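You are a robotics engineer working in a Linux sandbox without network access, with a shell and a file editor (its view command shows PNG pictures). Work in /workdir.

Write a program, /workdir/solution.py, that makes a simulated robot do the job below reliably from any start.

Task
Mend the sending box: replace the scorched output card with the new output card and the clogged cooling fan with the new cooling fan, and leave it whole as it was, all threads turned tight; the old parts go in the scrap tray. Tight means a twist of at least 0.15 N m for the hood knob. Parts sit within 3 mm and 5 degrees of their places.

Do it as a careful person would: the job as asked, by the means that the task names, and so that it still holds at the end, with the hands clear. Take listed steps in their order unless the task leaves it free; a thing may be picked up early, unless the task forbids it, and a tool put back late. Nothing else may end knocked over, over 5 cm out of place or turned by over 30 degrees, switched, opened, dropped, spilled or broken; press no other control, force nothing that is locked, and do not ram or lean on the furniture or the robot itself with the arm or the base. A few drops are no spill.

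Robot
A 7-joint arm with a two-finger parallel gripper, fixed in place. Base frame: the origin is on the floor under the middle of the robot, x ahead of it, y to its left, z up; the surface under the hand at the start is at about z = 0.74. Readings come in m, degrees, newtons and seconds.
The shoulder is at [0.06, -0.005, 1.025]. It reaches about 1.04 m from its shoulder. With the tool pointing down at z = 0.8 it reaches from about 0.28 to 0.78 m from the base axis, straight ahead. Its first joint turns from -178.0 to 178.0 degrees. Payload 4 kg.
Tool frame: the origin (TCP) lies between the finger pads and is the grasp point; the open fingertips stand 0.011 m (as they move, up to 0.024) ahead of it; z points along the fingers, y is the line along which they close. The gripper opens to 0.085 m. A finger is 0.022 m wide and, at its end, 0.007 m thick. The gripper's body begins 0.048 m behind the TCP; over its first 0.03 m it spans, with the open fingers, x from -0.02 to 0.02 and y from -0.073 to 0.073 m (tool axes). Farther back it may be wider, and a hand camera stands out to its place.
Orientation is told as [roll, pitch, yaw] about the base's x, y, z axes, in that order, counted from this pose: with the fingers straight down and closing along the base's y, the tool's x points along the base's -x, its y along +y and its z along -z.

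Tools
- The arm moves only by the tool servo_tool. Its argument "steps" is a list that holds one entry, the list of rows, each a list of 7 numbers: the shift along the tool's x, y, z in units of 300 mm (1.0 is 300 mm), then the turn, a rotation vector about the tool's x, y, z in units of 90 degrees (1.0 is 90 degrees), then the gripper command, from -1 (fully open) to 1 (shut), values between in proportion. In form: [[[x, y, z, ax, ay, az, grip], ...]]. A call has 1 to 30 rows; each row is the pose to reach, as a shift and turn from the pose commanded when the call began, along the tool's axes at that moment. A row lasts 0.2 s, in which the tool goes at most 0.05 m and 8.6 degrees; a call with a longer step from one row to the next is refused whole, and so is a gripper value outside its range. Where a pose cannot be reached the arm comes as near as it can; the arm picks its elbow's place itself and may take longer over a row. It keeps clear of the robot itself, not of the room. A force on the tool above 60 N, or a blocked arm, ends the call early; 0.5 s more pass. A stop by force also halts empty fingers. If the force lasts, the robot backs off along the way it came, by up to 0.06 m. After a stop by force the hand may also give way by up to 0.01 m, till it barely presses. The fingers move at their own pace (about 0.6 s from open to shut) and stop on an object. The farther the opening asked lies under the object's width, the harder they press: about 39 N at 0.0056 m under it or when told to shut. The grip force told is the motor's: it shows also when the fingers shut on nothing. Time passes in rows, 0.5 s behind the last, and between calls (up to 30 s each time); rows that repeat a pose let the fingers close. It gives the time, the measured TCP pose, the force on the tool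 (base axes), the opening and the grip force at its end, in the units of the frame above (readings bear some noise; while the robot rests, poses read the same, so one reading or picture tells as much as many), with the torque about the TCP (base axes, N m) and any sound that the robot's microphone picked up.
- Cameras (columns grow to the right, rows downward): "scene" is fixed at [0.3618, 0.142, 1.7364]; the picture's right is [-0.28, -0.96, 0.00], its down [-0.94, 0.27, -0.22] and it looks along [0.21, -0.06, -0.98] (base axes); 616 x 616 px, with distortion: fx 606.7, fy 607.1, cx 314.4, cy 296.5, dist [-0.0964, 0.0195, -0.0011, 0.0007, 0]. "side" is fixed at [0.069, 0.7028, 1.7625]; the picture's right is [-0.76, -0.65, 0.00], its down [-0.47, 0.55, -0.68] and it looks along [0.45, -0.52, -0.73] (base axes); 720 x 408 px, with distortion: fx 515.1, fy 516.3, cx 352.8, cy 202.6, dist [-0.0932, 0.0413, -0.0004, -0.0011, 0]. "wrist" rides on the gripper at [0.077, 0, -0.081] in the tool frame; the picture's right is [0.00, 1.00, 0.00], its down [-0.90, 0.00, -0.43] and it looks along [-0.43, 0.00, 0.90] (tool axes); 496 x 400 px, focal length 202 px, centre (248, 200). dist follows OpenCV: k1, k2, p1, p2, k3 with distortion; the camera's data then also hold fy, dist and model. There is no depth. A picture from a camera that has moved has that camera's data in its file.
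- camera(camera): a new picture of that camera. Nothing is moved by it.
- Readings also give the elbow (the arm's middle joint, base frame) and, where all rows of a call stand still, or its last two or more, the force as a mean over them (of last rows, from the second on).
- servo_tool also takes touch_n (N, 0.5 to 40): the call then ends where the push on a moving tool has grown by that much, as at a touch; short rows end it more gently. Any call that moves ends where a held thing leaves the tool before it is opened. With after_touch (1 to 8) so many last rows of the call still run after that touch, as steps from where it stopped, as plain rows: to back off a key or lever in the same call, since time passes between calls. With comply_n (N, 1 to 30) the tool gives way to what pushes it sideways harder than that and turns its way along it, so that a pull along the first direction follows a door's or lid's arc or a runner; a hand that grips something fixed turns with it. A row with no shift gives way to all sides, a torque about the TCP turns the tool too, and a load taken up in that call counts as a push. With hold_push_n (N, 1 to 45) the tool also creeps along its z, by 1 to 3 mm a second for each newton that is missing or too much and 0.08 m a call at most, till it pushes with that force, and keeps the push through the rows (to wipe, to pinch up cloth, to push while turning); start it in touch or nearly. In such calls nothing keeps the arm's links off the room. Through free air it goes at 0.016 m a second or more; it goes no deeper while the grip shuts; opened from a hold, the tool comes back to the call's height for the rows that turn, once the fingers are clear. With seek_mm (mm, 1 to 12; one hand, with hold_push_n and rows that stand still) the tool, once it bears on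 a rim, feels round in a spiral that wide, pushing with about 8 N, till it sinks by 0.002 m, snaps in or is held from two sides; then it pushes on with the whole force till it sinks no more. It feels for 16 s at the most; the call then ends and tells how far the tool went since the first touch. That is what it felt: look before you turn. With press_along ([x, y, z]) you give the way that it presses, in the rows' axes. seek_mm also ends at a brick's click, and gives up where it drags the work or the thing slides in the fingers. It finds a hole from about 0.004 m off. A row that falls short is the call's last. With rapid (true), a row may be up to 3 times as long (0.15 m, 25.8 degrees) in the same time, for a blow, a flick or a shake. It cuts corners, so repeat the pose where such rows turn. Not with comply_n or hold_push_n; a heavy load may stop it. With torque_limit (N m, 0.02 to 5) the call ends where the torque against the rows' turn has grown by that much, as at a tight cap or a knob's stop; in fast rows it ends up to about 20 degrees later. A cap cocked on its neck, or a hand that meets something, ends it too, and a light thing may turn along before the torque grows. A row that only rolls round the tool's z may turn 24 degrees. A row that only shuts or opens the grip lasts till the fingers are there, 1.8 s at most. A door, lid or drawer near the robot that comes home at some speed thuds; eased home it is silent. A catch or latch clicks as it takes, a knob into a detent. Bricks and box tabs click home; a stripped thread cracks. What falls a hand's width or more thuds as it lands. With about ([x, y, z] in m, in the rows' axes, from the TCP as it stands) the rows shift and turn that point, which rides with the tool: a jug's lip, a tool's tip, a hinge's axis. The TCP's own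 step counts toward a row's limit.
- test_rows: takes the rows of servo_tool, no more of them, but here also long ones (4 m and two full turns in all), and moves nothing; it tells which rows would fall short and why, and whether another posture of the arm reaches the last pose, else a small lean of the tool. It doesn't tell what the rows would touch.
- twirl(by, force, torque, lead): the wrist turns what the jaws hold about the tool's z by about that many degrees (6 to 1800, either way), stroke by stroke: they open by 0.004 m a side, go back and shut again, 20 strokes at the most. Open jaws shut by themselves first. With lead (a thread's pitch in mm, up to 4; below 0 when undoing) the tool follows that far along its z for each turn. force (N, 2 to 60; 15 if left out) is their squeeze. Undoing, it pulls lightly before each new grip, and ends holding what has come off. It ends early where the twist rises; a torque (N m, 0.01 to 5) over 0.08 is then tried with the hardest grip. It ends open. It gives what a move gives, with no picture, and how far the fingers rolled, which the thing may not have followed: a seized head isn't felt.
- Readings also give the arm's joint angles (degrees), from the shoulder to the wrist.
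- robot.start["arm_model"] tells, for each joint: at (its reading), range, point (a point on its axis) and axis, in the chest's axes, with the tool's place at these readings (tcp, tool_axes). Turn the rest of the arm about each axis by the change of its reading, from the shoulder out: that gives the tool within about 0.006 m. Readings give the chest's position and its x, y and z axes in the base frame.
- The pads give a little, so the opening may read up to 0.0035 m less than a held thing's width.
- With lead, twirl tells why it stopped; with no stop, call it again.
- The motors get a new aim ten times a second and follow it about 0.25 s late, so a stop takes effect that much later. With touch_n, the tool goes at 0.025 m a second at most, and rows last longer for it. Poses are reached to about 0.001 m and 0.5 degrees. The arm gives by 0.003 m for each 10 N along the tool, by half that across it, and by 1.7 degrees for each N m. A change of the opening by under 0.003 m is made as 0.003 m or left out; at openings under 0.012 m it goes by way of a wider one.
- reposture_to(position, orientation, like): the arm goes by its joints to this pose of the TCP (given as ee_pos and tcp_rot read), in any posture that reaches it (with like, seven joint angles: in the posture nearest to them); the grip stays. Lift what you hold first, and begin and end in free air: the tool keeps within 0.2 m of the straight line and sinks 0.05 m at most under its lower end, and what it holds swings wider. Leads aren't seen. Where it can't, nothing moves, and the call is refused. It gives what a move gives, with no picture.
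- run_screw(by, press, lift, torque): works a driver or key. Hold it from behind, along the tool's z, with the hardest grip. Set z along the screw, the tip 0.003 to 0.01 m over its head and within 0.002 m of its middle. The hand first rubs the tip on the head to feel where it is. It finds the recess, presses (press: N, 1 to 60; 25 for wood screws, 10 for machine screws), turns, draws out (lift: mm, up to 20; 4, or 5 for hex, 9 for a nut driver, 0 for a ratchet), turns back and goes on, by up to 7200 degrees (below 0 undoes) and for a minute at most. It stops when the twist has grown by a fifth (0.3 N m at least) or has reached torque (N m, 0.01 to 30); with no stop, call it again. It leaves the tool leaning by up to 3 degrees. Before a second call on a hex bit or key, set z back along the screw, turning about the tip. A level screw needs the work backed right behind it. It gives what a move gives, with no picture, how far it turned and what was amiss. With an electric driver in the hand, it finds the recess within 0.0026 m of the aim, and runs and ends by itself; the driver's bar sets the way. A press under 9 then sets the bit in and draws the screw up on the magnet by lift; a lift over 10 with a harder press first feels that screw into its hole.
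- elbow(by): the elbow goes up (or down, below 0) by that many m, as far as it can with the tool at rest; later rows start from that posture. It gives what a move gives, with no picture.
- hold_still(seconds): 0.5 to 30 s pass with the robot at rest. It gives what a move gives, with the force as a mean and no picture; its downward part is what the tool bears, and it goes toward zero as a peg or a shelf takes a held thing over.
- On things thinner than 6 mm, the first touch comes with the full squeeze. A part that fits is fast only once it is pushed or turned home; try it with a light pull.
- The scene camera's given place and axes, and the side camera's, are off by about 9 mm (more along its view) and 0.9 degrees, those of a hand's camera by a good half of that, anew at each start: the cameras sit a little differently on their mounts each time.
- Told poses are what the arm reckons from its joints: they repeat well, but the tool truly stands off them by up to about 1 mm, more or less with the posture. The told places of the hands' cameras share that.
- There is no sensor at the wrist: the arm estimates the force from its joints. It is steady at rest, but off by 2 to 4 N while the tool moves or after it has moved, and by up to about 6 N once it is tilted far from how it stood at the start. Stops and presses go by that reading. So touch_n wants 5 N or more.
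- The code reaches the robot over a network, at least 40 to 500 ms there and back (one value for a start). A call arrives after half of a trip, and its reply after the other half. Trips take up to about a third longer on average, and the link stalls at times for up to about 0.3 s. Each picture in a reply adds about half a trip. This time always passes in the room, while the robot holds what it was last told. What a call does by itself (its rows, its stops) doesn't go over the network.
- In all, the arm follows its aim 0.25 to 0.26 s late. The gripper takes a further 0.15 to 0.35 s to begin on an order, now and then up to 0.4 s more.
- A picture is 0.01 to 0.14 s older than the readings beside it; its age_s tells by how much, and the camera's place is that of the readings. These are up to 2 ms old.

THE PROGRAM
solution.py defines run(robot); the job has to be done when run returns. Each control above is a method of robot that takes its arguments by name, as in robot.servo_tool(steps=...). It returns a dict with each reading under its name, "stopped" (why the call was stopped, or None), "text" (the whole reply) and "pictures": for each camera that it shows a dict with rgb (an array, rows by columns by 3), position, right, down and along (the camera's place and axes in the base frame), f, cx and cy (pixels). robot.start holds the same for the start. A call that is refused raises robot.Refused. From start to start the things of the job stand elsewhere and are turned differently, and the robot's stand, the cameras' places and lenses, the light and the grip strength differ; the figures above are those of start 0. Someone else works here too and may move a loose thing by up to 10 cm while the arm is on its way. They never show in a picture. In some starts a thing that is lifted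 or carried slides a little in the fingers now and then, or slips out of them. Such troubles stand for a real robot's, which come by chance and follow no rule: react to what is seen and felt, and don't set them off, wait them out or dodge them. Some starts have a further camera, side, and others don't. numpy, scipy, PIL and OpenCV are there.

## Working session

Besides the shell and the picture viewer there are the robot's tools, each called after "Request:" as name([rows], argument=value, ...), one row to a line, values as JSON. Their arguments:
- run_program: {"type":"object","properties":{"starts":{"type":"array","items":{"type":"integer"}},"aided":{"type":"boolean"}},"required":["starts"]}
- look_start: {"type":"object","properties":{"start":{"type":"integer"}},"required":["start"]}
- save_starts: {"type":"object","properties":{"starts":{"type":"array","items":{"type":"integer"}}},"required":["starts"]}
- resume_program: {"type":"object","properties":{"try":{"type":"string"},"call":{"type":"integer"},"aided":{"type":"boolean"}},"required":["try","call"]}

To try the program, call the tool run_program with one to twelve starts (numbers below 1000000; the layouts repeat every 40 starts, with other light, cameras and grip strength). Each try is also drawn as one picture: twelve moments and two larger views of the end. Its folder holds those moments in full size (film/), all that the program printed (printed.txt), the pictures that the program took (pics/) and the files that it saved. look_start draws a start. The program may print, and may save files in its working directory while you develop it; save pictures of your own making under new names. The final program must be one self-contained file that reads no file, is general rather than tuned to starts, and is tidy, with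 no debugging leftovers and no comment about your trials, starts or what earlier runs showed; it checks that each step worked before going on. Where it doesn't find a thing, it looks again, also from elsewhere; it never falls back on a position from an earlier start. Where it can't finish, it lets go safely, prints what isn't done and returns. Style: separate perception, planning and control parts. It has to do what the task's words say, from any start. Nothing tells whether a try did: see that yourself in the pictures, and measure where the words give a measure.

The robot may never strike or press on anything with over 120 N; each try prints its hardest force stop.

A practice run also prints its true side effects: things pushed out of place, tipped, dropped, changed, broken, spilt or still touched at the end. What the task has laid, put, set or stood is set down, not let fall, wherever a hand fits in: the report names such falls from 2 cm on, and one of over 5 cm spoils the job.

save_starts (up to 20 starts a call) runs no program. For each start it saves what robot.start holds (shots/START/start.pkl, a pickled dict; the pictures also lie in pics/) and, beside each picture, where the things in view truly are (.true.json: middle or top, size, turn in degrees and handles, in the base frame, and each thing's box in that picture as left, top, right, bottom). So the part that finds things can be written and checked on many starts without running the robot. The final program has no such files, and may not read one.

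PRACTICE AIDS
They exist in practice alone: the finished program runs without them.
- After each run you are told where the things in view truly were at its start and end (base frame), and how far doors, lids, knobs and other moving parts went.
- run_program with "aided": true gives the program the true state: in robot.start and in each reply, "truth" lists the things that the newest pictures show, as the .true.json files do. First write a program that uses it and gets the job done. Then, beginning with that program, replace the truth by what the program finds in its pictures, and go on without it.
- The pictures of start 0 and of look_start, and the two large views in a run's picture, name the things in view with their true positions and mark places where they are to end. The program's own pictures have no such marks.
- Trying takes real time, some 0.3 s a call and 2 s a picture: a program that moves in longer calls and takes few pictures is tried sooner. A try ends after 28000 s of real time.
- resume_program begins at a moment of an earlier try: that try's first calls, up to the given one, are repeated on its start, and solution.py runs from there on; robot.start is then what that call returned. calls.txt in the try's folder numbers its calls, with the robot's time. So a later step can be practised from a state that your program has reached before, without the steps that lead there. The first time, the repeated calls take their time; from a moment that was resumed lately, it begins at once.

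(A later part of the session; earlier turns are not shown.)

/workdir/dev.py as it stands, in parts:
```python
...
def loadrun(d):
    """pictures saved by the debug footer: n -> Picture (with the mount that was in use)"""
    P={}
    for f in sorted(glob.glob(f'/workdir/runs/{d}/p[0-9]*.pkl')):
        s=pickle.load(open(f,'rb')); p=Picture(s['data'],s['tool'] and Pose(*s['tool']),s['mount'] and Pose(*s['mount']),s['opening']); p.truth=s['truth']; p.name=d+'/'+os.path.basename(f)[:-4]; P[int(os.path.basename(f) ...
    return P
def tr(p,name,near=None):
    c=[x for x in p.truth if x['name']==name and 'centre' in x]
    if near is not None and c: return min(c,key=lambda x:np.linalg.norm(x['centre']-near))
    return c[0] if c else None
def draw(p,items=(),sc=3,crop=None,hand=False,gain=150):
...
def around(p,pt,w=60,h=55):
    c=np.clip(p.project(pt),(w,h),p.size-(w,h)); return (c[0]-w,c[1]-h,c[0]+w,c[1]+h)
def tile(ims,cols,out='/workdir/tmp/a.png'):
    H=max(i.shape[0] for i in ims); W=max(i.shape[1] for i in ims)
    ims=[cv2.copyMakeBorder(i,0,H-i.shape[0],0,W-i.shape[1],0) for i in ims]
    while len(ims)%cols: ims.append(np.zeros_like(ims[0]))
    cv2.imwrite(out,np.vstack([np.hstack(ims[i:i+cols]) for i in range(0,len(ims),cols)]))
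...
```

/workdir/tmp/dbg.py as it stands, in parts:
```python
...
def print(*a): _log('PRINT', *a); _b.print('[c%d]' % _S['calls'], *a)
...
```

```bash
cd /workdir && cat src/60_job.py; cat build.sh; cat tmp/dbg.py; cat tmp/x_inject.py; cat dev.py; cat tmp/t_drop.py
```

```text
# ======================================================================
# The job
# ======================================================================

class Job:
    """The steps of the repair. Each begins with an empty hand and may be begun again after a Trouble."""

    TIGHT = 0.3     # N m
    ATTEMPTS = 6

    def __init__(self, robot):
        self.robot, self.arm, self.reach, self.bench = robot, Arm(robot), Reach(robot.start), Bench()
        self.hand = Hand(self.arm, self.reach, self.bench)
        self.lookout = Lookout(self.hand)
        self.slot = None        # the seat of the scorched card
        bench = self.bench
        self.steps = [("find the box", lambda: self.lookout.discover_box(sorted(robot.start["pictures"]))),
                      ("find the tray and the spare parts", self.find_parts),
                      ("take off the hood knob", self.take_off_knob),
                      ("take off the hood", self.take_off_hood),
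                      ("tell the scorched card from the sound one", self.inspect_inside),
                      ("put the scorched card in the scrap tray", lambda: self.scrap(bench.old_card)),
                      ("fit the new card", lambda: self.fit_part(bench.new_card, self.slot, self.push_card_home)),
                      ("put the clogged fan in the scrap tray", lambda: self.scrap(bench.old_fan)),
                      ("fit the new fan", lambda: self.fit_part(bench.new_fan, FAN_SOCKET, self.sink_fan)),
                      ("put the hood back", self.fit_hood),
                      ("screw the hood knob on tight", self.fit_knob)]

    def work(self):
        while self.steps:
            self.persist(*self.steps[0])
            self.steps.pop(0)

    def persist(self, name, step):
        for _ in range(self.ATTEMPTS):
            try:
                self.empty_hand()
                self.hand.unwind()
                return step()
            except Trouble as trouble:
                print(f"{name}: {trouble}")
                if isinstance(trouble, Dropped):
                    self.hand.note_drop()
        raise GiveUp(f"could not {name}")

    def finish(self):
        """Set down what is still held and draw the hand clear."""
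        self.persist("draw the hand clear", lambda: self.hand.go(self.arm.aim.at_height(self.bench.level + 0.28)))

    # ---- taking things and putting them by

    def free_spots(self, thing):
        """Free places for a thing: the hood in front of the tray, others in front of the box."""
        bench, front = self.bench, self.bench.front
        wish = front.to_world((-0.13, -0.02, 0))
        if thing is bench.hood:
            wish = bench.under(bench.tray.pose).p - 0.16 * front.R[:, 0]
        spots = free_spots(bench, self.reach, thing, self.lookout.survey, wish)
        if not spots:
            raise GiveUp(f"there is no free place for the {thing.name}")
        return spots

    def parking(self, thing, spots=4):
        yaws = np.arange(0, 360, 180 if thing is self.bench.hood else 45)
        return lays_on(thing, self.free_spots(thing)[:spots], self.bench.front.yaw + yaws)

    def park(self, goals):
        """Set the held thing down on the bench."""
        goal = self.hand.choose(goals)
        if not self.hand.lower(goal):
            self.bench.blocked.append(goal.p)
            raise Trouble(f"the place for the {self.hand.thing.name} is not free")
        self.hand.let_go()

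    def empty_hand(self, goals=None):
        """Set down what is held, at one of the goals or parking places if the grip allows, and free the fingers."""
        hand = self.hand
        if hand.thing:
            goals = goals or self.parking(hand.thing)
            if hand.best_of(goals):
                return self.park(goals)
            hand.lower_as_held(self.free_spots(hand.thing)[0][1])
        if hand.grip:
            hand.let_go()

    def reach_for(self, thing, move):
        """Bring the open fingers round a thing, with a last look on the way."""
        thing.pose = move.pose
        self.hand.go((move.pose @ move.grip.tool).ahead(-APPROACH), move.grip.opening)
        if not self.lookout.confirm(thing):
            raise Trouble(f"the {thing.name} is no longer where it was")
        self.hand.close_in(thing, move.grip)

    def take(self, thing, move):
        self.reach_for(thing, move)
        self.hand.close_on(thing, thing.pose)
        self.hand.lift(0.028, 0.003)

    def pick_up(self, thing, goals, firmly=False):
        """Take a thing just seen such that it can go to one of the goals, setting it down on the way if need be."""
        bench, reach = self.bench, self.reach
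        for _ in range(4):
            move = plan_move(bench, reach, thing, thing.pose, goals, firmly)
            if move:
                return self.take(thing, move)
            stations = rate_stations(bench, reach, thing, self.parking(thing, spots=1), goals, firmly)
            move = plan_move(bench, reach, thing, thing.pose, stations) or plan_rescue(bench, reach, thing)
            if move is None:
                break
            self.take(thing, move)
            self.empty_hand(stations)
            self.lookout.find(thing)
        raise Trouble(f"there is no way to grip the {thing.name}")

    def put_aside(self, thing):
        """See to it that a thing stands free on the bench."""
        self.lookout.locate(thing)
        if thing in self.bench.seats or not self.bench.stands_free(thing):
            self.pick_up(thing, self.parking(thing))
            self.park(self.parking(thing))

    # ---- opening the box

    def find_parts(self):
        lookout, bench = self.lookout, self.bench
        lookout.survey += lookout.overview()
        edges = [bench_edge(lookout.survey, bench.front.p, bench.front.yaw + side + np.arange(-3, 4)) for side in (90, 180)]
        bench.edges = [edge for edge in edges if edge]
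        for thing in (bench.tray, bench.puller, bench.new_card, bench.new_fan):
            sighting = lookout.seek(thing, lookout.survey, bench.front.p, 0.42, tumbled=False, rests=thing.kind.rests[:1])
            if sighting and sighting.score > 0.4:
                lookout.accept(thing, sighting, lookout.survey)
        for thing in (bench.tray, bench.new_card, bench.new_fan):
            if thing.pose is None:
                lookout.find(thing)

    def take_off_knob(self):
        hand, arm, bench, knob = self.hand, self.arm, self.bench, self.bench.knob
        if knob not in bench.seats:
            return self.put_aside(knob)
        if not self.lookout.confirm(knob):
            self.lookout.find_box()
        move = plan_move(bench, self.reach, knob, knob.pose, [(0, knob.pose)], firmly=True)
        if move is None:
            raise GiveUp("the hood knob is out of reach")
        self.reach_for(knob, move)
        for _ in range(8):
            arm.twirl(by=-1800, lead=-1.0)
            if arm.stopped:
                break
        if "still held" not in arm.stopped:
            if "nothing" in arm.stopped:
                bench.lose(knob, knob.pose)
            raise Trouble("the knob has not come off into the fingers: " + arm.stopped)
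        hand.close_on(knob, arm.pose @ move.grip.tool.inverse())
        hand.lift(0.025)
        self.park(self.parking(knob))

    def take_off_hood(self):
        self.put_aside(self.bench.hood)

    def inspect_inside(self):
        bench = self.bench
        pictures = self.lookout.look_from(view_poses(self.reach, bench.box.pose.to_world((0.03, 0, 0)), (-25, 25), 0.15))
        sighting = search(BOX, pictures, disc(bench.box.pose.p, 0.12, BOX.grain),
                          guesses=[bench.box.pose @ Pose(R=turned) for turned in HALF_TURNS])
        if not believable(sighting):
            raise Trouble("the open box is not to be seen")
        if sighting.pose.gap(bench.box.pose)[1] > 90:
            bench.hood.pose = bench.hood.pose @ Pose(R=about_z(180))
        bench.place_box(bench.under(sighting.pose))
        blueness = [card_blueness(pictures, bench.box.pose @ slot) for slot in CARD_SLOTS]
        if not abs(blueness[0] - blueness[1]) > 0.2:
            raise Trouble("the two cards look alike")
        self.slot, other = (CARD_SLOTS[i] for i in np.argsort(blueness))
        for thing, seat in ((bench.old_card, self.slot), (bench.sound_card, other), (bench.old_fan, FAN_SOCKET)):
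            bench.seat(thing, seat)

    # ---- swapping the parts

    def scrap(self, thing):
        hand, lookout, bench = self.hand, self.lookout, self.bench
        lookout.locate(thing)
        if bench.in_tray(thing):
            return
        self.pick_up(thing, tray_places(bench, thing))
        hand.go(hand.tool_for(hand.choose(tray_places(bench, thing))), clear=True)
        if not lookout.confirm(bench.tray):
            lookout.find(bench.tray)
        if not hand.lower(hand.choose(tray_places(bench, thing))):
            lookout.find(bench.tray)
            raise Trouble(f"the {thing.name} did not come down on the tray's floor")
        hand.let_go()
        lookout.find(thing)
        if not bench.in_tray(thing):
            raise Trouble(f"the {thing.name} has not stayed in the tray")

    def seat_goals(self, seat, turns):
        return [(0, self.bench.box.pose @ seat @ Pose(R=turned)) for turned in turns]

    def fetch(self, thing, seat, turns):
        """Take a thing for fitting. Returns its seat, turned as suits the grip."""
        self.lookout.find(thing)
        self.pick_up(thing, self.seat_goals(seat, turns), firmly=True)
        return self.bench.box.pose.inverse() @ self.hand.choose(self.seat_goals(seat, turns))

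    def over(self, seat, height):
        """The tool's pose that holds the thing so high over a seat."""
        return self.hand.tool_for((self.bench.box.pose @ seat).raised(height))

    def height_over(self, seat):
        return self.hand.height_over(self.bench.box.pose @ seat)

    def hover(self, seat, height):
        """Bring the held thing over its seat and measure the box from there. Returns the picture."""
        for _ in range(2):
            if self.arm.aim.gap(self.over(seat, height))[0] < 0.04:
                self.hand.slide(self.over(seat, height), 0.006)
            else:
                self.hand.go(self.over(seat, height))
            picture = self.arm.look()
            if self.lookout.measure_box([picture]):
                return picture
            self.lookout.find_box()
        raise Trouble("the box does not show well from over it")

    def fit_part(self, thing, seat, insert):
        hand, lookout = self.hand, self.lookout
        seat = self.fetch(thing, seat, HALF_TURNS)
        for attempt in range(4):
            if attempt or not lookout.check_grip(self.hover(seat, 0.045)):
                lookout.measure_grip(self.free_spots(thing)[0][1])
                hand.choose(self.seat_goals(seat, [UPRIGHT]))
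            self.hover(seat, 0.02)
            hand.slide(self.over(seat, 0.017), 0.004)
            if insert(seat):
                hand.let_go()
                self.bench.seat(thing, seat)
                return lookout.check_seated(thing)
            print(f"The {thing.name} did not go in.")
            hand.lift(0.025, 0.003)
        raise Trouble(f"the {thing.name} does not go in with this grip")

    def push_card_home(self, seat):
        arm = self.arm
        arm.feel(self.over(seat, -0.004), 0.001)
        if self.height_over(seat) > 0.0065 and self.hand.grip.width < 0.01:
            arm.seek(push=20)
        return arm.heard("snap") or self.height_over(seat) < 0.011 and arm.press(40, "snap")

    def sink_fan(self, seat):
        self.arm.feel(self.over(seat, -0.008))
        if self.height_over(seat) > 0.005:
            self.arm.seek(push=8)
        return self.height_over(seat) < 0.005

    # ---- closing the box

    def fit_hood(self):
        hand, arm, bench = self.hand, self.arm, self.bench
        if bench.hood.pose is not None:
            self.lookout.find_box()
        seat = self.fetch(bench.hood, HOOD_SEAT, [UPRIGHT])
        hand.go(self.over(seat, 0.105))
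        for _ in range(2):
            self.lookout.check_grip(arm.look(), widely=True)
            hand.slide(self.over(seat, 0.105), 0.01)
            arm.feel(self.over(seat, -0.006), 0.004, force=8)
            if 0.003 < self.height_over(seat) < 0.03:
                arm.seek(push=10)
            if abs(self.height_over(seat)) < 0.003:
                hand.let_go()
                bench.seat(bench.hood, seat)
                return self.lookout.check_seated(bench.hood)
            hand.lift(0.105 - self.height_over(seat), 0.008)
        raise Trouble("the hood did not go down over the post")

    def start_knob(self, seat):
        """Slide the held knob onto the post. A touch on the hood's bar tells how high it sits in the fingers."""
        hand, arm = self.hand, self.arm
        beside = seat.shifted(vec(0, 0.032, 0))
        hand.slide(self.over(beside, 0.022), 0.008)
        if not arm.feel(self.over(beside, -0.008), 0.001, force=5):
            return False
        hand.held = arm.pose.inverse() @ (arm.pose @ hand.held).raised(-self.height_over(seat))
        hand.slide(self.over(beside, 0.016), 0.004)
        self.lookout.check_grip(self.hover(seat, 0.016))
        hand.slide(self.over(seat, 0.014), 0.004)
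        arm.feel(self.over(seat, 0.0), 0.001, force=5)
        if self.height_over(seat) > 0.0068:
            arm.seek(push=8)
        return 0.003 < self.height_over(seat) < 0.007

    def fit_knob(self):
        hand, arm, bench, knob = self.hand, self.arm, self.bench, self.bench.knob
        if knob in bench.seats:
            self.take_off_knob()
        seat = self.fetch(knob, KNOB_SEAT, KNOB.turns[::3])
        self.hover(seat, 0.03)
        if not self.start_knob(seat):
            hand.lift(0.02)
            raise Trouble("the knob did not slide onto the post")
        hand.thing, tight = None, 0
        bench.seat(knob, seat)
        for _ in range(8):
            arm.twirl(by=1800, lead=1.0, torque=self.TIGHT)
            tight += "rose to the torque" in arm.stopped
            if tight == 2 or "nothing" in arm.stopped:
                break
        hand.let_go()
        if self.lookout.check_seated(knob) > 0.002 or not tight:
            raise Trouble("the knob is not down tight")


def run(robot):
    job = Job(robot)
    try:
        job.work()
    except (GiveUp, robot.Refused) as reason:
        print(f"Giving up: {reason}. Not done: " + "; ".join(name for name, _ in job.steps) + ".")
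    else:
        print("The box is mended.")
    try:
        job.finish()
    except (GiveUp, robot.Refused) as reason:
        print(f"Giving up: {reason}.")
#!/bin/sh
# ./build.sh [dbg [extra files]] -> solution.py
cd /workdir; cat src/*.py > solution.py
if [ "$1" = dbg ]; then shift; cat tmp/dbg.py "$@" >> solution.py; fi
python3 -m py_compile solution.py && wc -l solution.py


# ---------------- debug footer (development only) ----------------
import pickle as _pickle, builtins as _b, time as _time, traceback as _tb, sys as _sys
_f = open('log.txt', 'a')
np.set_printoptions(precision=2, suppress=True, linewidth=200)
def _log(*a): _b.print(*a, file=_f, flush=True)
def print(*a): _log('PRINT', *a); _b.print('[c%d]' % _S['calls'], *a)
_S = {'calls': 0, 'pics': 0, 'job': None, 'truth': None}
def _where():
    f = _sys._getframe(2); names = []
    while f and f.f_code.co_name not in ('work', 'run', '_run'):
        if f.f_code.co_name not in ('follow', 'travel', 'slide', 'persist', '<lambda>', '<listcomp>', 'call', 'wrapped', 'look'): names.append(f.f_code.co_name)
        f = f.f_back
    return '>'.join(names[::-1])
class _Proxy:
    def __init__(s, r): s._r = r; s.start = dict(r.start); s.Refused = r.Refused
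    def __getattr__(s, name):
        fn = getattr(s._r, name)
        def call(**kw):
            o = fn(**kw); _S['calls'] += 1
            if o.get('truth'): _S['truth'] = o['truth']
            if name == 'camera':
                _S['pics'] += 1
                _log('c%d PIC %d %s' % (_S['calls'], _S['pics'], _where()))
            elif 'ee_pos' in o:
                extra = [l for l in o['text'].split('\n') if not l.startswith(('chest', 'elbow', 'joint', 'time_s', 'ee_pos', 'tcp_rot', 'ft_force', 'torque', 'width', 'grip_force', 'mean force'))]
                q = o['joint angles']; extra = [l.replace('the force on the tool changed by as much as was asked', 'TOUCH').split('; the commanded')[0] for l in extra]
                _log('c%d t%.0f' % (_S['calls'], o['time_s']), _where(), o['ee_pos'], o['tcp_rot'], 'F', o['ft_force'], 'w', o['width'], o['grip_force'], 'q', q[2], q[5], q[6], ' | '.join(extra)[:170])
            return o
        return call
def _P(p): return 'None' if p is None else '%s y%.1f t%.1f' % ((p.p * 1e3).round(1), p.yaw, p.tilt)
def _wrap(name, show):
    fn = globals()[name]
    def wrapped(*a, **k):
        t = _time.time(); r = fn(*a, **k)
        if not (name == 'plan_move' and _sys._getframe(1).f_code.co_name in ('rate_stations', '<listcomp>')): _log('   ', name, show(r, *a), '%.1fs' % (_time.time() - t))
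        return r
    globals()[name] = wrapped
def _kind(k): return [n for n, v in globals().items() if v is k and n.isupper()][0]
_wrap('search', lambda r, k, *a: _kind(k) + (' None' if r is None else ' %s score %.2f supp %.2f' % (_P(r.pose), r.score, r.support)))
_wrap('calibrate', lambda r, *a: '%s supp %.2f' % (r[1].x, r[1].support))
_wrap('pose_in_hand', lambda r, k, p, h, *a: '%s %s moved %s rot %s supp %.2f n %d spread %s' % (_kind(k), (r.pose.p * 1e3).round(1), (r.pose.p - h.p) * 1e3, rotvec(r.pose.R @ h.R.T), r.support, r.count, r.spread[[0, 2, 4]]))
_wrap('plan_move', lambda r, b, re, t, *a: t.name + (' None' if r is None else ' w %.0f/%.0f dislike %.0f yaw %.0f lean %s' % (r.grip.width*1e3, r.grip.opening*1e3, r.dislike, *yaw_and_lean(r.pose @ r.grip.tool))))
_wrap('plan_rescue', lambda r, b, re, t, *a: t.name + (' None' if r is None else ' w %.0f/%.0f dislike %.0f yaw %.0f lean %s' % (r.grip.width*1e3, r.grip.opening*1e3, r.dislike, *yaw_and_lean(r.pose @ r.grip.tool))))
_wrap('search_tumbled', lambda r, k, *a: _kind(k) + (' None' if r is None else ' %s score %.2f supp %.2f' % (_P(r.pose), r.score, r.support)))
_ho = Hand.height_over
def _height_over(self, pose):
    r = _ho(self, pose); s = (r and round(r * 1e3, 1), _S['calls'])
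    if s != _S.get('ho'): _log('    height_over', s[0], 'off', pose.to_local((self.arm.pose @ self.held).p)[:2] * 1e3)
    _S['ho'] = s; return r
Hand.height_over = _height_over
_wrap('bench_edge', lambda r, p, c, *a: 'None' if r is None else '%.0f at %.3f' % (heading(r[0]), r[1] - r[0] @ c))
_wrap('card_blueness', lambda r, *a: '%.2f' % r)
_fit_pose = fit_pose
def fit_pose(*a, **k):
    r = _fit_pose(*a, **k); who = _sys._getframe(1).f_code.co_name
    if who == 'sighting': who = _sys._getframe(2).f_code.co_name
    if who not in ('search', '<listcomp>', '<genexpr>') or _sys._getframe(2).f_code.co_name == 'confirm': _log('    fit', who, _P(r.pose), 'x', r.x, 'supp %.2f n %d' % (r.support, r.count))
    return r
_pic_init = Picture.__init__
def _picture_init(self, data, tool=None, mount=None, opening=None):
    _pic_init(self, data, tool, mount, opening); t = lambda p: p and (p.p, p.R); self._data = dict(data)
    _pickle.dump({'data': dict(data), 'tool': t(tool), 'mount': t(mount), 'opening': opening, 'truth': _S['truth']}, open('p%03d.pkl' % _S['pics'], 'wb'))
Picture.__init__ = _picture_init
_init = Job.__init__
def _job_init(self, robot): _S['job'] = self; _init(self, robot)
Job.__init__ = _job_init
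def _t(p): return p and (p.p, p.R)
def _state(job):
    b, h = job.bench, job.hand; N = {id(v): k for k, v in vars(b).items() if isinstance(v, Thing)}
    return dict(start=job.robot.start, mount=_t(job.arm.mount), level=b.level, front=_t(b.front), edges=b.edges, steps=len(job.steps), opening=job.arm.opening,
                poses={k: _t(getattr(b, k).pose) for k in N.values()}, seats={N[id(t)]: _t(p) for t, p in b.seats.items()},
                slot=job.slot and CARD_SLOTS.index(job.slot), overview=[(p._data, _t(p.tool), p.opening) for p in job.lookout.survey])
def _restore(job, s, now):
    b = job.bench; P = lambda t: t and Pose(*t)
    job.arm.mount, b.level, b.front, b.edges, job.arm.opening = P(s['mount']), s['level'], P(s['front']), s['edges'], s['opening']
    for k, t in s['poses'].items(): getattr(b, k).pose = P(t)
    b.seats = {getattr(b, k): P(t) for k, t in s['seats'].items()}
    job.slot = None if s['slot'] is None else CARD_SLOTS[s['slot']]
    job.lookout.survey = [Picture(d, P(t), job.arm.mount, o) for d, t, o in s['overview']]
    if b.tray.pose: job.lookout.views[b.tray] = (Sighting(b.tray.pose, TRAY.rests[0].shape, RESTING, 1, 1), job.lookout.survey)
    job.steps = job.steps[-s['steps']:]
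    if 'ee_pos' not in now: now = job.robot.hold_still(seconds=0.5)
    job.arm._read(now); job.arm._forget_aim()
class _Steps(list):
    def pop(s, i):
        r = list.pop(s, i); _log('=== done', r[0], 'c%d' % _S['calls'])
        _pickle.dump(_state(_S['job']), open('state_c%d.pkl' % _S['calls'], 'wb')); return r
_RESUME = None; _HOOK = None
_work = Job.work
def _job_work(self):
    if _RESUME: _restore(self, _S['state'], _S['now'])
    self.steps = _Steps(self.steps)
    if _HOOK: return _HOOK(self)
    _work(self)
Job.work = _job_work
_run = run
def run(robot):
    proxy = _Proxy(robot)
    if _RESUME:
        _S['state'] = _pickle.load(open(_RESUME, 'rb')); _S['now'] = robot.start; proxy.start = _S['state']['start']
    try: _run(proxy)
    except Exception: _log(_tb.format_exc()); _b.print(_tb.format_exc()[-700:])

# ---- dev only: let things fall on the way, to practise the recovery
_DROP = globals().get('_DROP', {})   # step name fragment -> probability
_rng = None; _done = set(); _follow = Arm.follow
def _drop_follow(self, poses, **options):
    global _rng
    job = _S['job']
    if _rng is None: _rng = np.random.default_rng(int(abs(job.robot.start['ee_pos'][1]) * 1e4) + globals().get('_SEED', 0))
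    name = job.steps[0][0] if job.steps else ''
    f = _sys._getframe(2)
    if self.holding and job.hand.thing and not options and f.f_code.co_name == 'go' and name not in _done and len(poses) > 6:
        _done.add(name)
        if _rng.random() < max([p for k, p in _DROP.items() if k in name] + [0]):
            n = int(_rng.integers(1, len(poses)))
            _follow(self, poses[:n]); w = self.holding
            self.opening, self.holding = w + 0.008, None
            _log('INJECT drop', job.hand.thing.name, n, len(poses), _P(self.aim @ job.hand.held))
            _follow(self, [self.aim] * 4); self.opening = 0.0; _follow(self, poses[n:n + 1] + poses[n:n + 1])
            self._forget_aim()
            raise Dropped('injected drop of ' + job.hand.thing.name)
    return _follow(self, poses, **options)
Arm.follow = _drop_follow
import glob,pickle,json,sys,os,time
for f in sorted(glob.glob('/workdir/src/*.py')): exec(compile(open(f).read(),f,'exec'))
def loadold(f,mount=CAMERA_MOUNT):
    s=pickle.load(open(f,'rb')); cam='scene' if 'dist' in s['pic'] else 'wrist'
    p=Picture(s['pic']) if cam=='scene' else Picture(s['pic'],Pose(s['p'],told_eye(s['pic']).R@CAMERA_MOUNT.R.T),mount,s['width']); p.truth=s.get('truth'); p.name='/'.join(f.split('/')[-2:])[:-4]
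    return p
def load012(s):
    c=pickle.load(open('/workdir/tmp/cal.pkl','rb'))[s]; m=CAMERA_MOUNT@Pose(c[0][:3]/1e3,turn(c[0][3:]))
    return {os.path.basename(f)[:-4]:loadold(f,m) for f in sorted(glob.glob(f'/workdir/runs/012_start{s}/*.pkl'))},Pose(*c[1:])
def loadrun(d):
    """pictures saved by the debug footer: n -> Picture (with the mount that was in use)"""
    P={}
    for f in sorted(glob.glob(f'/workdir/runs/{d}/p[0-9]*.pkl')):
        s=pickle.load(open(f,'rb')); p=Picture(s['data'],s['tool'] and Pose(*s['tool']),s['mount'] and Pose(*s['mount']),s['opening']); p.truth=s['truth']; p.name=d+'/'+os.path.basename(f)[:-4]; P[int(os.path.basename(f)[1:4])]=p
    return P
def tr(p,name,near=None):
    c=[x for x in p.truth if x['name']==name and 'centre' in x]
    if near is not None and c: return min(c,key=lambda x:np.linalg.norm(x['centre']-near))
    return c[0] if c else None
def draw(p,items=(),sc=3,crop=None,hand=False,gain=150):
    im=np.clip(p.rgb[:,:,::-1]*gain,0,255).astype(np.uint8)
    im=cv2.resize(im,None,fx=sc,fy=sc,interpolation=cv2.INTER_CUBIC)
    for shape,pose in items:
        pts,px,n,f=outline_points(p,shape,pose)
        if len(px):
            off,st=edge_offsets(p,px,n,f,2)
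            for q,o,s in zip(px,off,st): cv2.circle(im,tuple(np.round(((q+0.5)*sc-0.5)*16).astype(int)),14,(0,255,0) if abs(o)<1 and s>0.025 else (0,0,255),-1,cv2.LINE_AA,4)
    if hand:
        for part in hand_shape(p.opening)[1:]:
            E=p.project(p.tool.to_world(part.points))[part.ends][part.rim(p.tool.to_local(p.eye.p))]
            for u,v in E: cv2.line(im,tuple(((u+.5)*sc).astype(int)),tuple(((v+.5)*sc).astype(int)),(255,255,0),1)
    if crop is not None: x0,y0,x1,y1=crop; im=im[int(y0*sc):int(y1*sc),int(x0*sc):int(x1*sc)]
    im=np.ascontiguousarray(im); cv2.putText(im,getattr(p,'name',''),(4,14),0,0.45,(0,255,255),1)
    return im
def around(p,pt,w=60,h=55):
    c=np.clip(p.project(pt),(w,h),p.size-(w,h)); return (c[0]-w,c[1]-h,c[0]+w,c[1]+h)
def tile(ims,cols,out='/workdir/tmp/a.png'):
    H=max(i.shape[0] for i in ims); W=max(i.shape[1] for i in ims)
    ims=[cv2.copyMakeBorder(i,0,H-i.shape[0],0,W-i.shape[1],0) for i in ims]
    while len(ims)%cols: ims.append(np.zeros_like(ims[0]))
    cv2.imwrite(out,np.vstack([np.hstack(ims[i:i+cols]) for i in range(0,len(ims),cols)]))
np.set_printoptions(precision=3,suppress=True,linewidth=160)
def loadstate(f):
    s=pickle.load(open('/workdir/runs/'+f,'rb')); b=Bench(); P=lambda t: t and Pose(*t)
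    b.level,b.front,b.edges=s['level'],P(s['front']),s['edges']
    for k,t in s['poses'].items(): getattr(b,k).pose=P(t)
    b.seats={getattr(b,k):P(t) for k,t in s['seats'].items()}
    return b,Reach(s['start']),[Picture(d,P(t),P(s['mount']),o) for d,t,o in s['overview']]
def laststate(d,c):
    fs=[(int(f.split('_c')[-1][:-4]),f) for f in glob.glob(f'/workdir/runs/{d}/state_c*.pkl')]
    return loadstate(max(x for x in fs if x[0]<=c)[1].split('runs/')[1])
from dev import *
import sys
cases=[('022_start5','016_start5/state_c55.pkl'),('023_start2','016_start2/state_c55.pkl')]
names=dict(old_card='scorched output card',old_fan='clogged cooling fan',new_card='output card',new_fan='cooling fan')
ims=[]
for d,st in cases:
    b,r,ov=loadstate(st); P=loadrun(d)
    for key,n in zip(names,(4,11,18,25)):
        th=getattr(b,key); th.pose=None; pics=[P[k] for k in range(n,n+4)]
        others=b.solids(); centre=pics[0].tool.p*(1,1,0)+UP*b.level
        t=time.time()
        sup=disc(centre,.24,.003); sup=sup[b.on_bench(sup)]
        s1=search(th.kind,pics,sup,others); t1=time.time()
        flat=disc(centre,.24,.006); flat=flat[b.on_bench(flat)]
        s2=search_tumbled(th.kind,pics,np.vstack([flat+UP*h for h in np.arange(.004,.07,.006)]),b.level-.001,others)
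        for s in (s1,s2): print(d,key,s and ((b.front.to_local(s.pose.p)*1e3).round(),round(s.pose.tilt),round(s.score,2),round(s.support,2),round(merit(s),2)))
        print('    %.1f %.1fs'%(t1-t,time.time()-t1))
        s=max((s1,s2),key=merit); th.pose=s.pose
        ims+=[draw(p,[(s.shape,s.pose)],sc=2.5,crop=around(p,s.pose.p,48,42)) for p in pics]
tile(ims,8)
```

```bash
cd /workdir && cat tmp/lg.sh tmp/ed.py py; for r in 029_start43 029_start57; do echo == $r; grep -n "INJECT\|PRINT\|search\|PIC" runs/$r/log.txt | sed -n '/INJECT/,$p' | cut -c1-150 | head -50; done
```

```text
#!/bin/sh
# tmp/lg.sh rundir from to : log lines between call numbers
awk -v a=$2 -v b=$3 '/^c[0-9]+ /{n=substr($1,2)+0} n>=a && n<=b' /workdir/runs/$1/log.txt | grep -v "look_from>go\|PIC.*look_from" | sed 's/ q [-0-9. ]* \([a-z]\)/ \1/; s/ q [-0-9. ]*$//' | cut -c1-${4:-200}
def sub(f,a,b):
    f='/workdir/'+f; s=open(f).read(); assert s.count(a)==1,(f,s.count(a),a[:80]); open(f,'w').write(s.replace(a,b))
#!/bin/sh
cd /workdir; PYTHONPATH=/workdir:/workdir/tmp:$PYTHONPATH exec python3 "$@"
== 029_start43
95:INJECT drop scorched card 3 27 [549.3  25.7 852.9] y-179.5 t0.2
98:PRINT put the scorched card in the scrap tray: injected drop of scorched card
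102:c72 PIC 21 scrap>locate>find>look_from
104:c74 PIC 22 scrap>locate>find>look_from
106:c76 PIC 23 scrap>locate>find>look_from
108:c78 PIC 24 scrap>locate>find>look_from
110:    search OLD_CARD [ 616.4 -101.4  741.9] y88.4 t84.0 score 0.34 supp 0.21 6.6s
111:    search_tumbled OLD_CARD [550.8  16.8 772.1] y175.1 t65.4 score 0.49 supp 0.59 3.0s
114:c81 PIC 25 scrap>locate>find>inspect>look_from
116:c83 PIC 26 scrap>locate>find>inspect>look_from
117:    search OLD_CARD [526.   18.5 741.7] y-7.1 t84.0 score 0.27 supp 0.15 1.2s
118:    search OLD_CARD [526.   18.5 741.7] y-7.1 t84.0 score 0.27 supp 0.15 1.2s
119:    search_tumbled OLD_CARD [551.3  14.5 779.2] y178.8 t65.5 score 0.60 supp 0.48 4.3s
121:c85 PIC 27 scrap>locate>find>overview>look_from
123:c87 PIC 28 scrap>locate>find>overview>look_from
125:c89 PIC 29 scrap>locate>find>overview>look_from
127:    search OLD_CARD [ 479.3 -232.   741.9] y178.7 t84.0 score 0.41 supp 0.57 7.9s
128:    search_tumbled OLD_CARD [ 483.4 -232.5  762.6] y162.5 t41.1 score 0.43 supp 0.59 2.2s
130:c91 PIC 30 scrap>locate>find>inspect>look_from
132:c93 PIC 31 scrap>locate>find>inspect>look_from
133:    search OLD_CARD [ 470.  -207.   741.8] y27.8 t84.0 score 0.23 supp 0.28 1.1s
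134:    search OLD_CARD [ 470.  -207.   741.8] y27.8 t84.0 score 0.23 supp 0.28 1.2s
135:    search_tumbled OLD_CARD [551.6  16.9 771.5] y176.9 t62.2 score 0.50 supp 0.46 3.8s
137:c95 PIC 32 scrap>locate>find>overview>look_from
139:c97 PIC 33 scrap>locate>find>overview>look_from
141:c99 PIC 34 scrap>locate>find>overview>look_from
143:    search OLD_CARD [ 480.3 -462.3  741.9] y95.9 t84.0 score 0.36 supp 0.27 8.1s
144:    search_tumbled OLD_CARD [549.5  21.9 779.9] y-173.0 t62.6 score 0.56 supp 0.52 2.0s
146:c101 PIC 35 scrap>locate>find>inspect>look_from
148:c103 PIC 36 scrap>locate>find>inspect>look_from
149:    search OLD_CARD [533.2  44.4 741.7] y178.2 t84.0 score 0.25 supp 0.00 0.9s
150:    search OLD_CARD [533.2  44.4 741.7] y178.2 t84.0 score 0.25 supp 0.00 1.0s
151:    search_tumbled OLD_CARD [550.8  14.3 777.7] y-176.9 t48.8 score 0.60 supp 0.46 3.5s
153:c105 PIC 37 scrap>locate>find>overview>look_from
155:c107 PIC 38 scrap>locate>find>overview>look_from
157:c109 PIC 39 scrap>locate>find>overview>look_from
159:    search OLD_CARD [539.4 -98.5 741.8] y95.9 t84.0 score 0.44 supp 0.19 6.9s
160:    search_tumbled OLD_CARD [550.5  19.7 780.8] y2.2 t47.2 score 0.58 supp 0.51 2.2s
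162:c111 PIC 40 scrap>locate>find>inspect>look_from
164:c113 PIC 41 scrap>locate>find>inspect>look_from
165:    search OLD_CARD [539.5  45.9 741.9] y62.9 t84.0 score 0.10 supp 0.39 1.1s
166:    search OLD_CARD [539.5  45.9 741.9] y62.9 t84.0 score 0.10 supp 0.39 1.0s
167:    search_tumbled OLD_CARD [550.3  18.3 782.9] y-179.4 t55.1 score 0.61 supp 0.50 3.5s
168:PRINT Giving up: the scorched card is not to be found. Not done: put the scorched card in the scrap tray; fit the new card; put the clogged fan in
== 029_start57
98:INJECT drop scorched card 15 26 [ 738.2 -111.4  877.5] y121.1 t16.7
101:PRINT put the scorched card in the scrap tray: injected drop of scorched card
105:c75 PIC 21 scrap>locate>find>look_from
107:c77 PIC 22 scrap>locate>find>look_from
109:c79 PIC 23 scrap>locate>find>look_from
111:c81 PIC 24 scrap>locate>find>look_from
113:    search OLD_CARD [773.4 -35.5 742.6] y-170.9 t84.0 score 0.34 supp 0.29 7.8s
114:    search_tumbled OLD_CARD [943.2  -1.  785.3] y-160.9 t107.0 score 0.59 supp 0.57 2.7s
116:c83 PIC 25 scrap>locate>find>inspect>look_from
118:c85 PIC 26 scrap>locate>find>inspect>look_from
119:    search OLD_CARD [913.6  -0.3 741.9] y-179.4 t84.0 score 0.07 supp 0.33 1.1s
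120:    search OLD_CARD [913.6  -0.3 741.9] y-179.4 t84.0 score 0.07 supp 0.33 1.1s
121:    search_tumbled OLD_CARD [949.4   5.6 783.4] y-169.9 t98.3 score 0.60 supp 0.46 4.3s
123:c87 PIC 27 scrap>locate>find>overview>look_from
125:c89 PIC 28 scrap>locate>find>overview>look_from
127:c91 PIC 29 scrap>locate>find>overview>look_from
129:    search OLD_CARD [ 629.4 -229.2  742.6] y178.8 t84.0 score 0.47 supp 0.40 8.8s
130:    search_tumbled OLD_CARD [ 651.2 -131.8  764.1] y90.8 t31.5 score 0.44 supp 0.61 2.1s
132:c93 PIC 30 scrap>locate>find>inspect>look_from
134:c95 PIC 31 scrap>locate>find>inspect>look_from
135:    search OLD_CARD [ 651.  -127.2  742.2] y103.2 t84.0 score 0.17 supp 0.36 1.2s
136:    search OLD_CARD [ 651.  -127.2  742.2] y103.2 t84.0 score 0.17 supp 0.36 1.2s
137:    search_tumbled OLD_CARD [ 653.1 -118.3  762.6] y89.2 t179.1 score 0.38 supp 0.95 3.4s
140:PRINT put the scorched card in the scrap tray: there is no way to grip the scorched card
142:c97 PIC 32 scrap>locate>find>inspect>look_from
144:c99 PIC 33 scrap>locate>find>inspect>look_from
145:    search OLD_CARD [ 653.2 -118.8  742.7] y89.9 t84.0 score 0.24 supp 0.37 0.5s
146:    search OLD_CARD [ 653.2 -118.8  742.7] y89.9 t84.0 score 0.24 supp 0.37 0.5s
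147:    search_tumbled OLD_CARD [ 655.8 -129.2  761.7] y85.5 t24.0 score 0.37 supp 0.70 1.7s
150:c101 PIC 34 scrap>pick_up>take>reach_for>confirm
153:PRINT put the scorched card in the scrap tray: the scorched card is no longer where it was
155:c103 PIC 35 scrap>locate>find>inspect>look_from
157:c105 PIC 36 scrap>locate>find>inspect>look_from
158:    search OLD_CARD [ 657.  -104.7  742.6] y-131.0 t84.0 score 0.23 supp 0.26 0.5s
159:    search OLD_CARD [ 657.  -104.7  742.6] y-131.0 t84.0 score 0.23 supp 0.26 0.5s
160:    search_tumbled OLD_CARD [ 636.2 -142.8  805.5] y79.1 t26.0 score 0.48 supp 0.40 1.5s
162:c107 PIC 37 scrap>locate>find>look_from
164:c109 PIC 38 scrap>locate>find>look_from
166:c111 PIC 39 scrap>locate>find>look_from
168:c113 PIC 40 scrap>locate>find>look_from
170:    search OLD_CARD [775.7 -35.  742.4] y-173.5 t84.0 score 0.38 supp 0.29 7.8s
171:    search_tumbled OLD_CARD [593.2 -41.3 777.4] y89.5 t91.6 score 0.27 supp 0.43 2.8s
173:c115 PIC 41 scrap>locate>find>inspect>look_from
175:c117 PIC 42 scrap>locate>find>inspect>look_from
176:    search OLD_CARD [765.3 -46.7 742.7] y90.6 t84.0 score 0.39 supp 0.19 1.3s
177:    search OLD_CARD [765.3 -46.7 742.7] y90.6 t84.0 score 0.39 supp 0.19 1.3s
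178:    search_tumbled OLD_CARD [ 654.8 -130.4  761.6] y83.1 t28.9 score 0.18 supp 0.39 4.2s
180:c119 PIC 43 scrap>locate>find>overview>look_from
182:c121 PIC 44 scrap>locate>find>overview>look_from
184:c123 PIC 45 scrap>locate>find>overview>look_from
```

```bash
cd /workdir && nproc && free -g | head -2 && ls runs/029_start43 | head -60 | tr '\n' ' '; cat runs/029_start43/printed.txt | head -20
```

```text
2
               total        used        free      shared  buff/cache   available
Mem:               3           0           3           0           0           3
calls.txt film film.png log.txt p001.pkl p002.pkl p003.pkl p004.pkl p005.pkl p006.pkl p007.pkl p008.pkl p009.pkl p010.pkl p011.pkl p012.pkl p013.pkl p014.pkl p015.pkl p016.pkl p017.pkl p018.pkl p019.pkl p020.pkl p021.pkl p022.pkl p023.pkl p024.pkl p025.pkl p026.pkl p027.pkl p028.pkl p029.pkl p030.pkl p031.pkl p032.pkl p033.pkl p034.pkl p035.pkl p036.pkl p037.pkl p038.pkl p039.pkl p040.pkl p041.pkl pics printed.txt solution.py state_c13.pkl state_c19.pkl state_c35.pkl state_c50.pkl state_c54.pkl [c68] put the scorched card in the scrap tray: injected drop of scorched card
[c113] Giving up: the scorched card is not to be found. Not done: put the scorched card in the scrap tray; fit the new card; put the clogged fan in the scrap tray; fit the new fan; put the hood back; screw the hood knob on tight.
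```

```bash
cd /workdir && cat > tmp/t.py <<'E'
from dev import *
ims=[]
for d,ns in (('029_start43',(21,22,23,24,25,26)),('029_start57',(21,22,23,24,30,31))):
    P=loadrun(d)
    t=tr(P[ns[0]],'scorched output card'); print(t)
    for n in ns:
        p=P[n]; ims.append(draw(p,[],sc=2.6,crop=around(p,np.array(t['centre']),48,42),gain=170))
tile(ims,6)
E
./py tmp/t.py
```

```text
{'name': 'scorched output card', 'centre': [0.549, 0.021, 0.784], 'size': [0.056, 0.008, 0.045], 'yaw': -89.0, 'tilt': 12, 'foot_top_z': [0.756, 0.812]}
{'name': 'scorched output card', 'centre': [0.653, -0.118, 0.762], 'size': [0.056, 0.008, 0.045], 'yaw': -1.0, 'tilt': 180, 'foot_top_z': [0.74, 0.785]}
```

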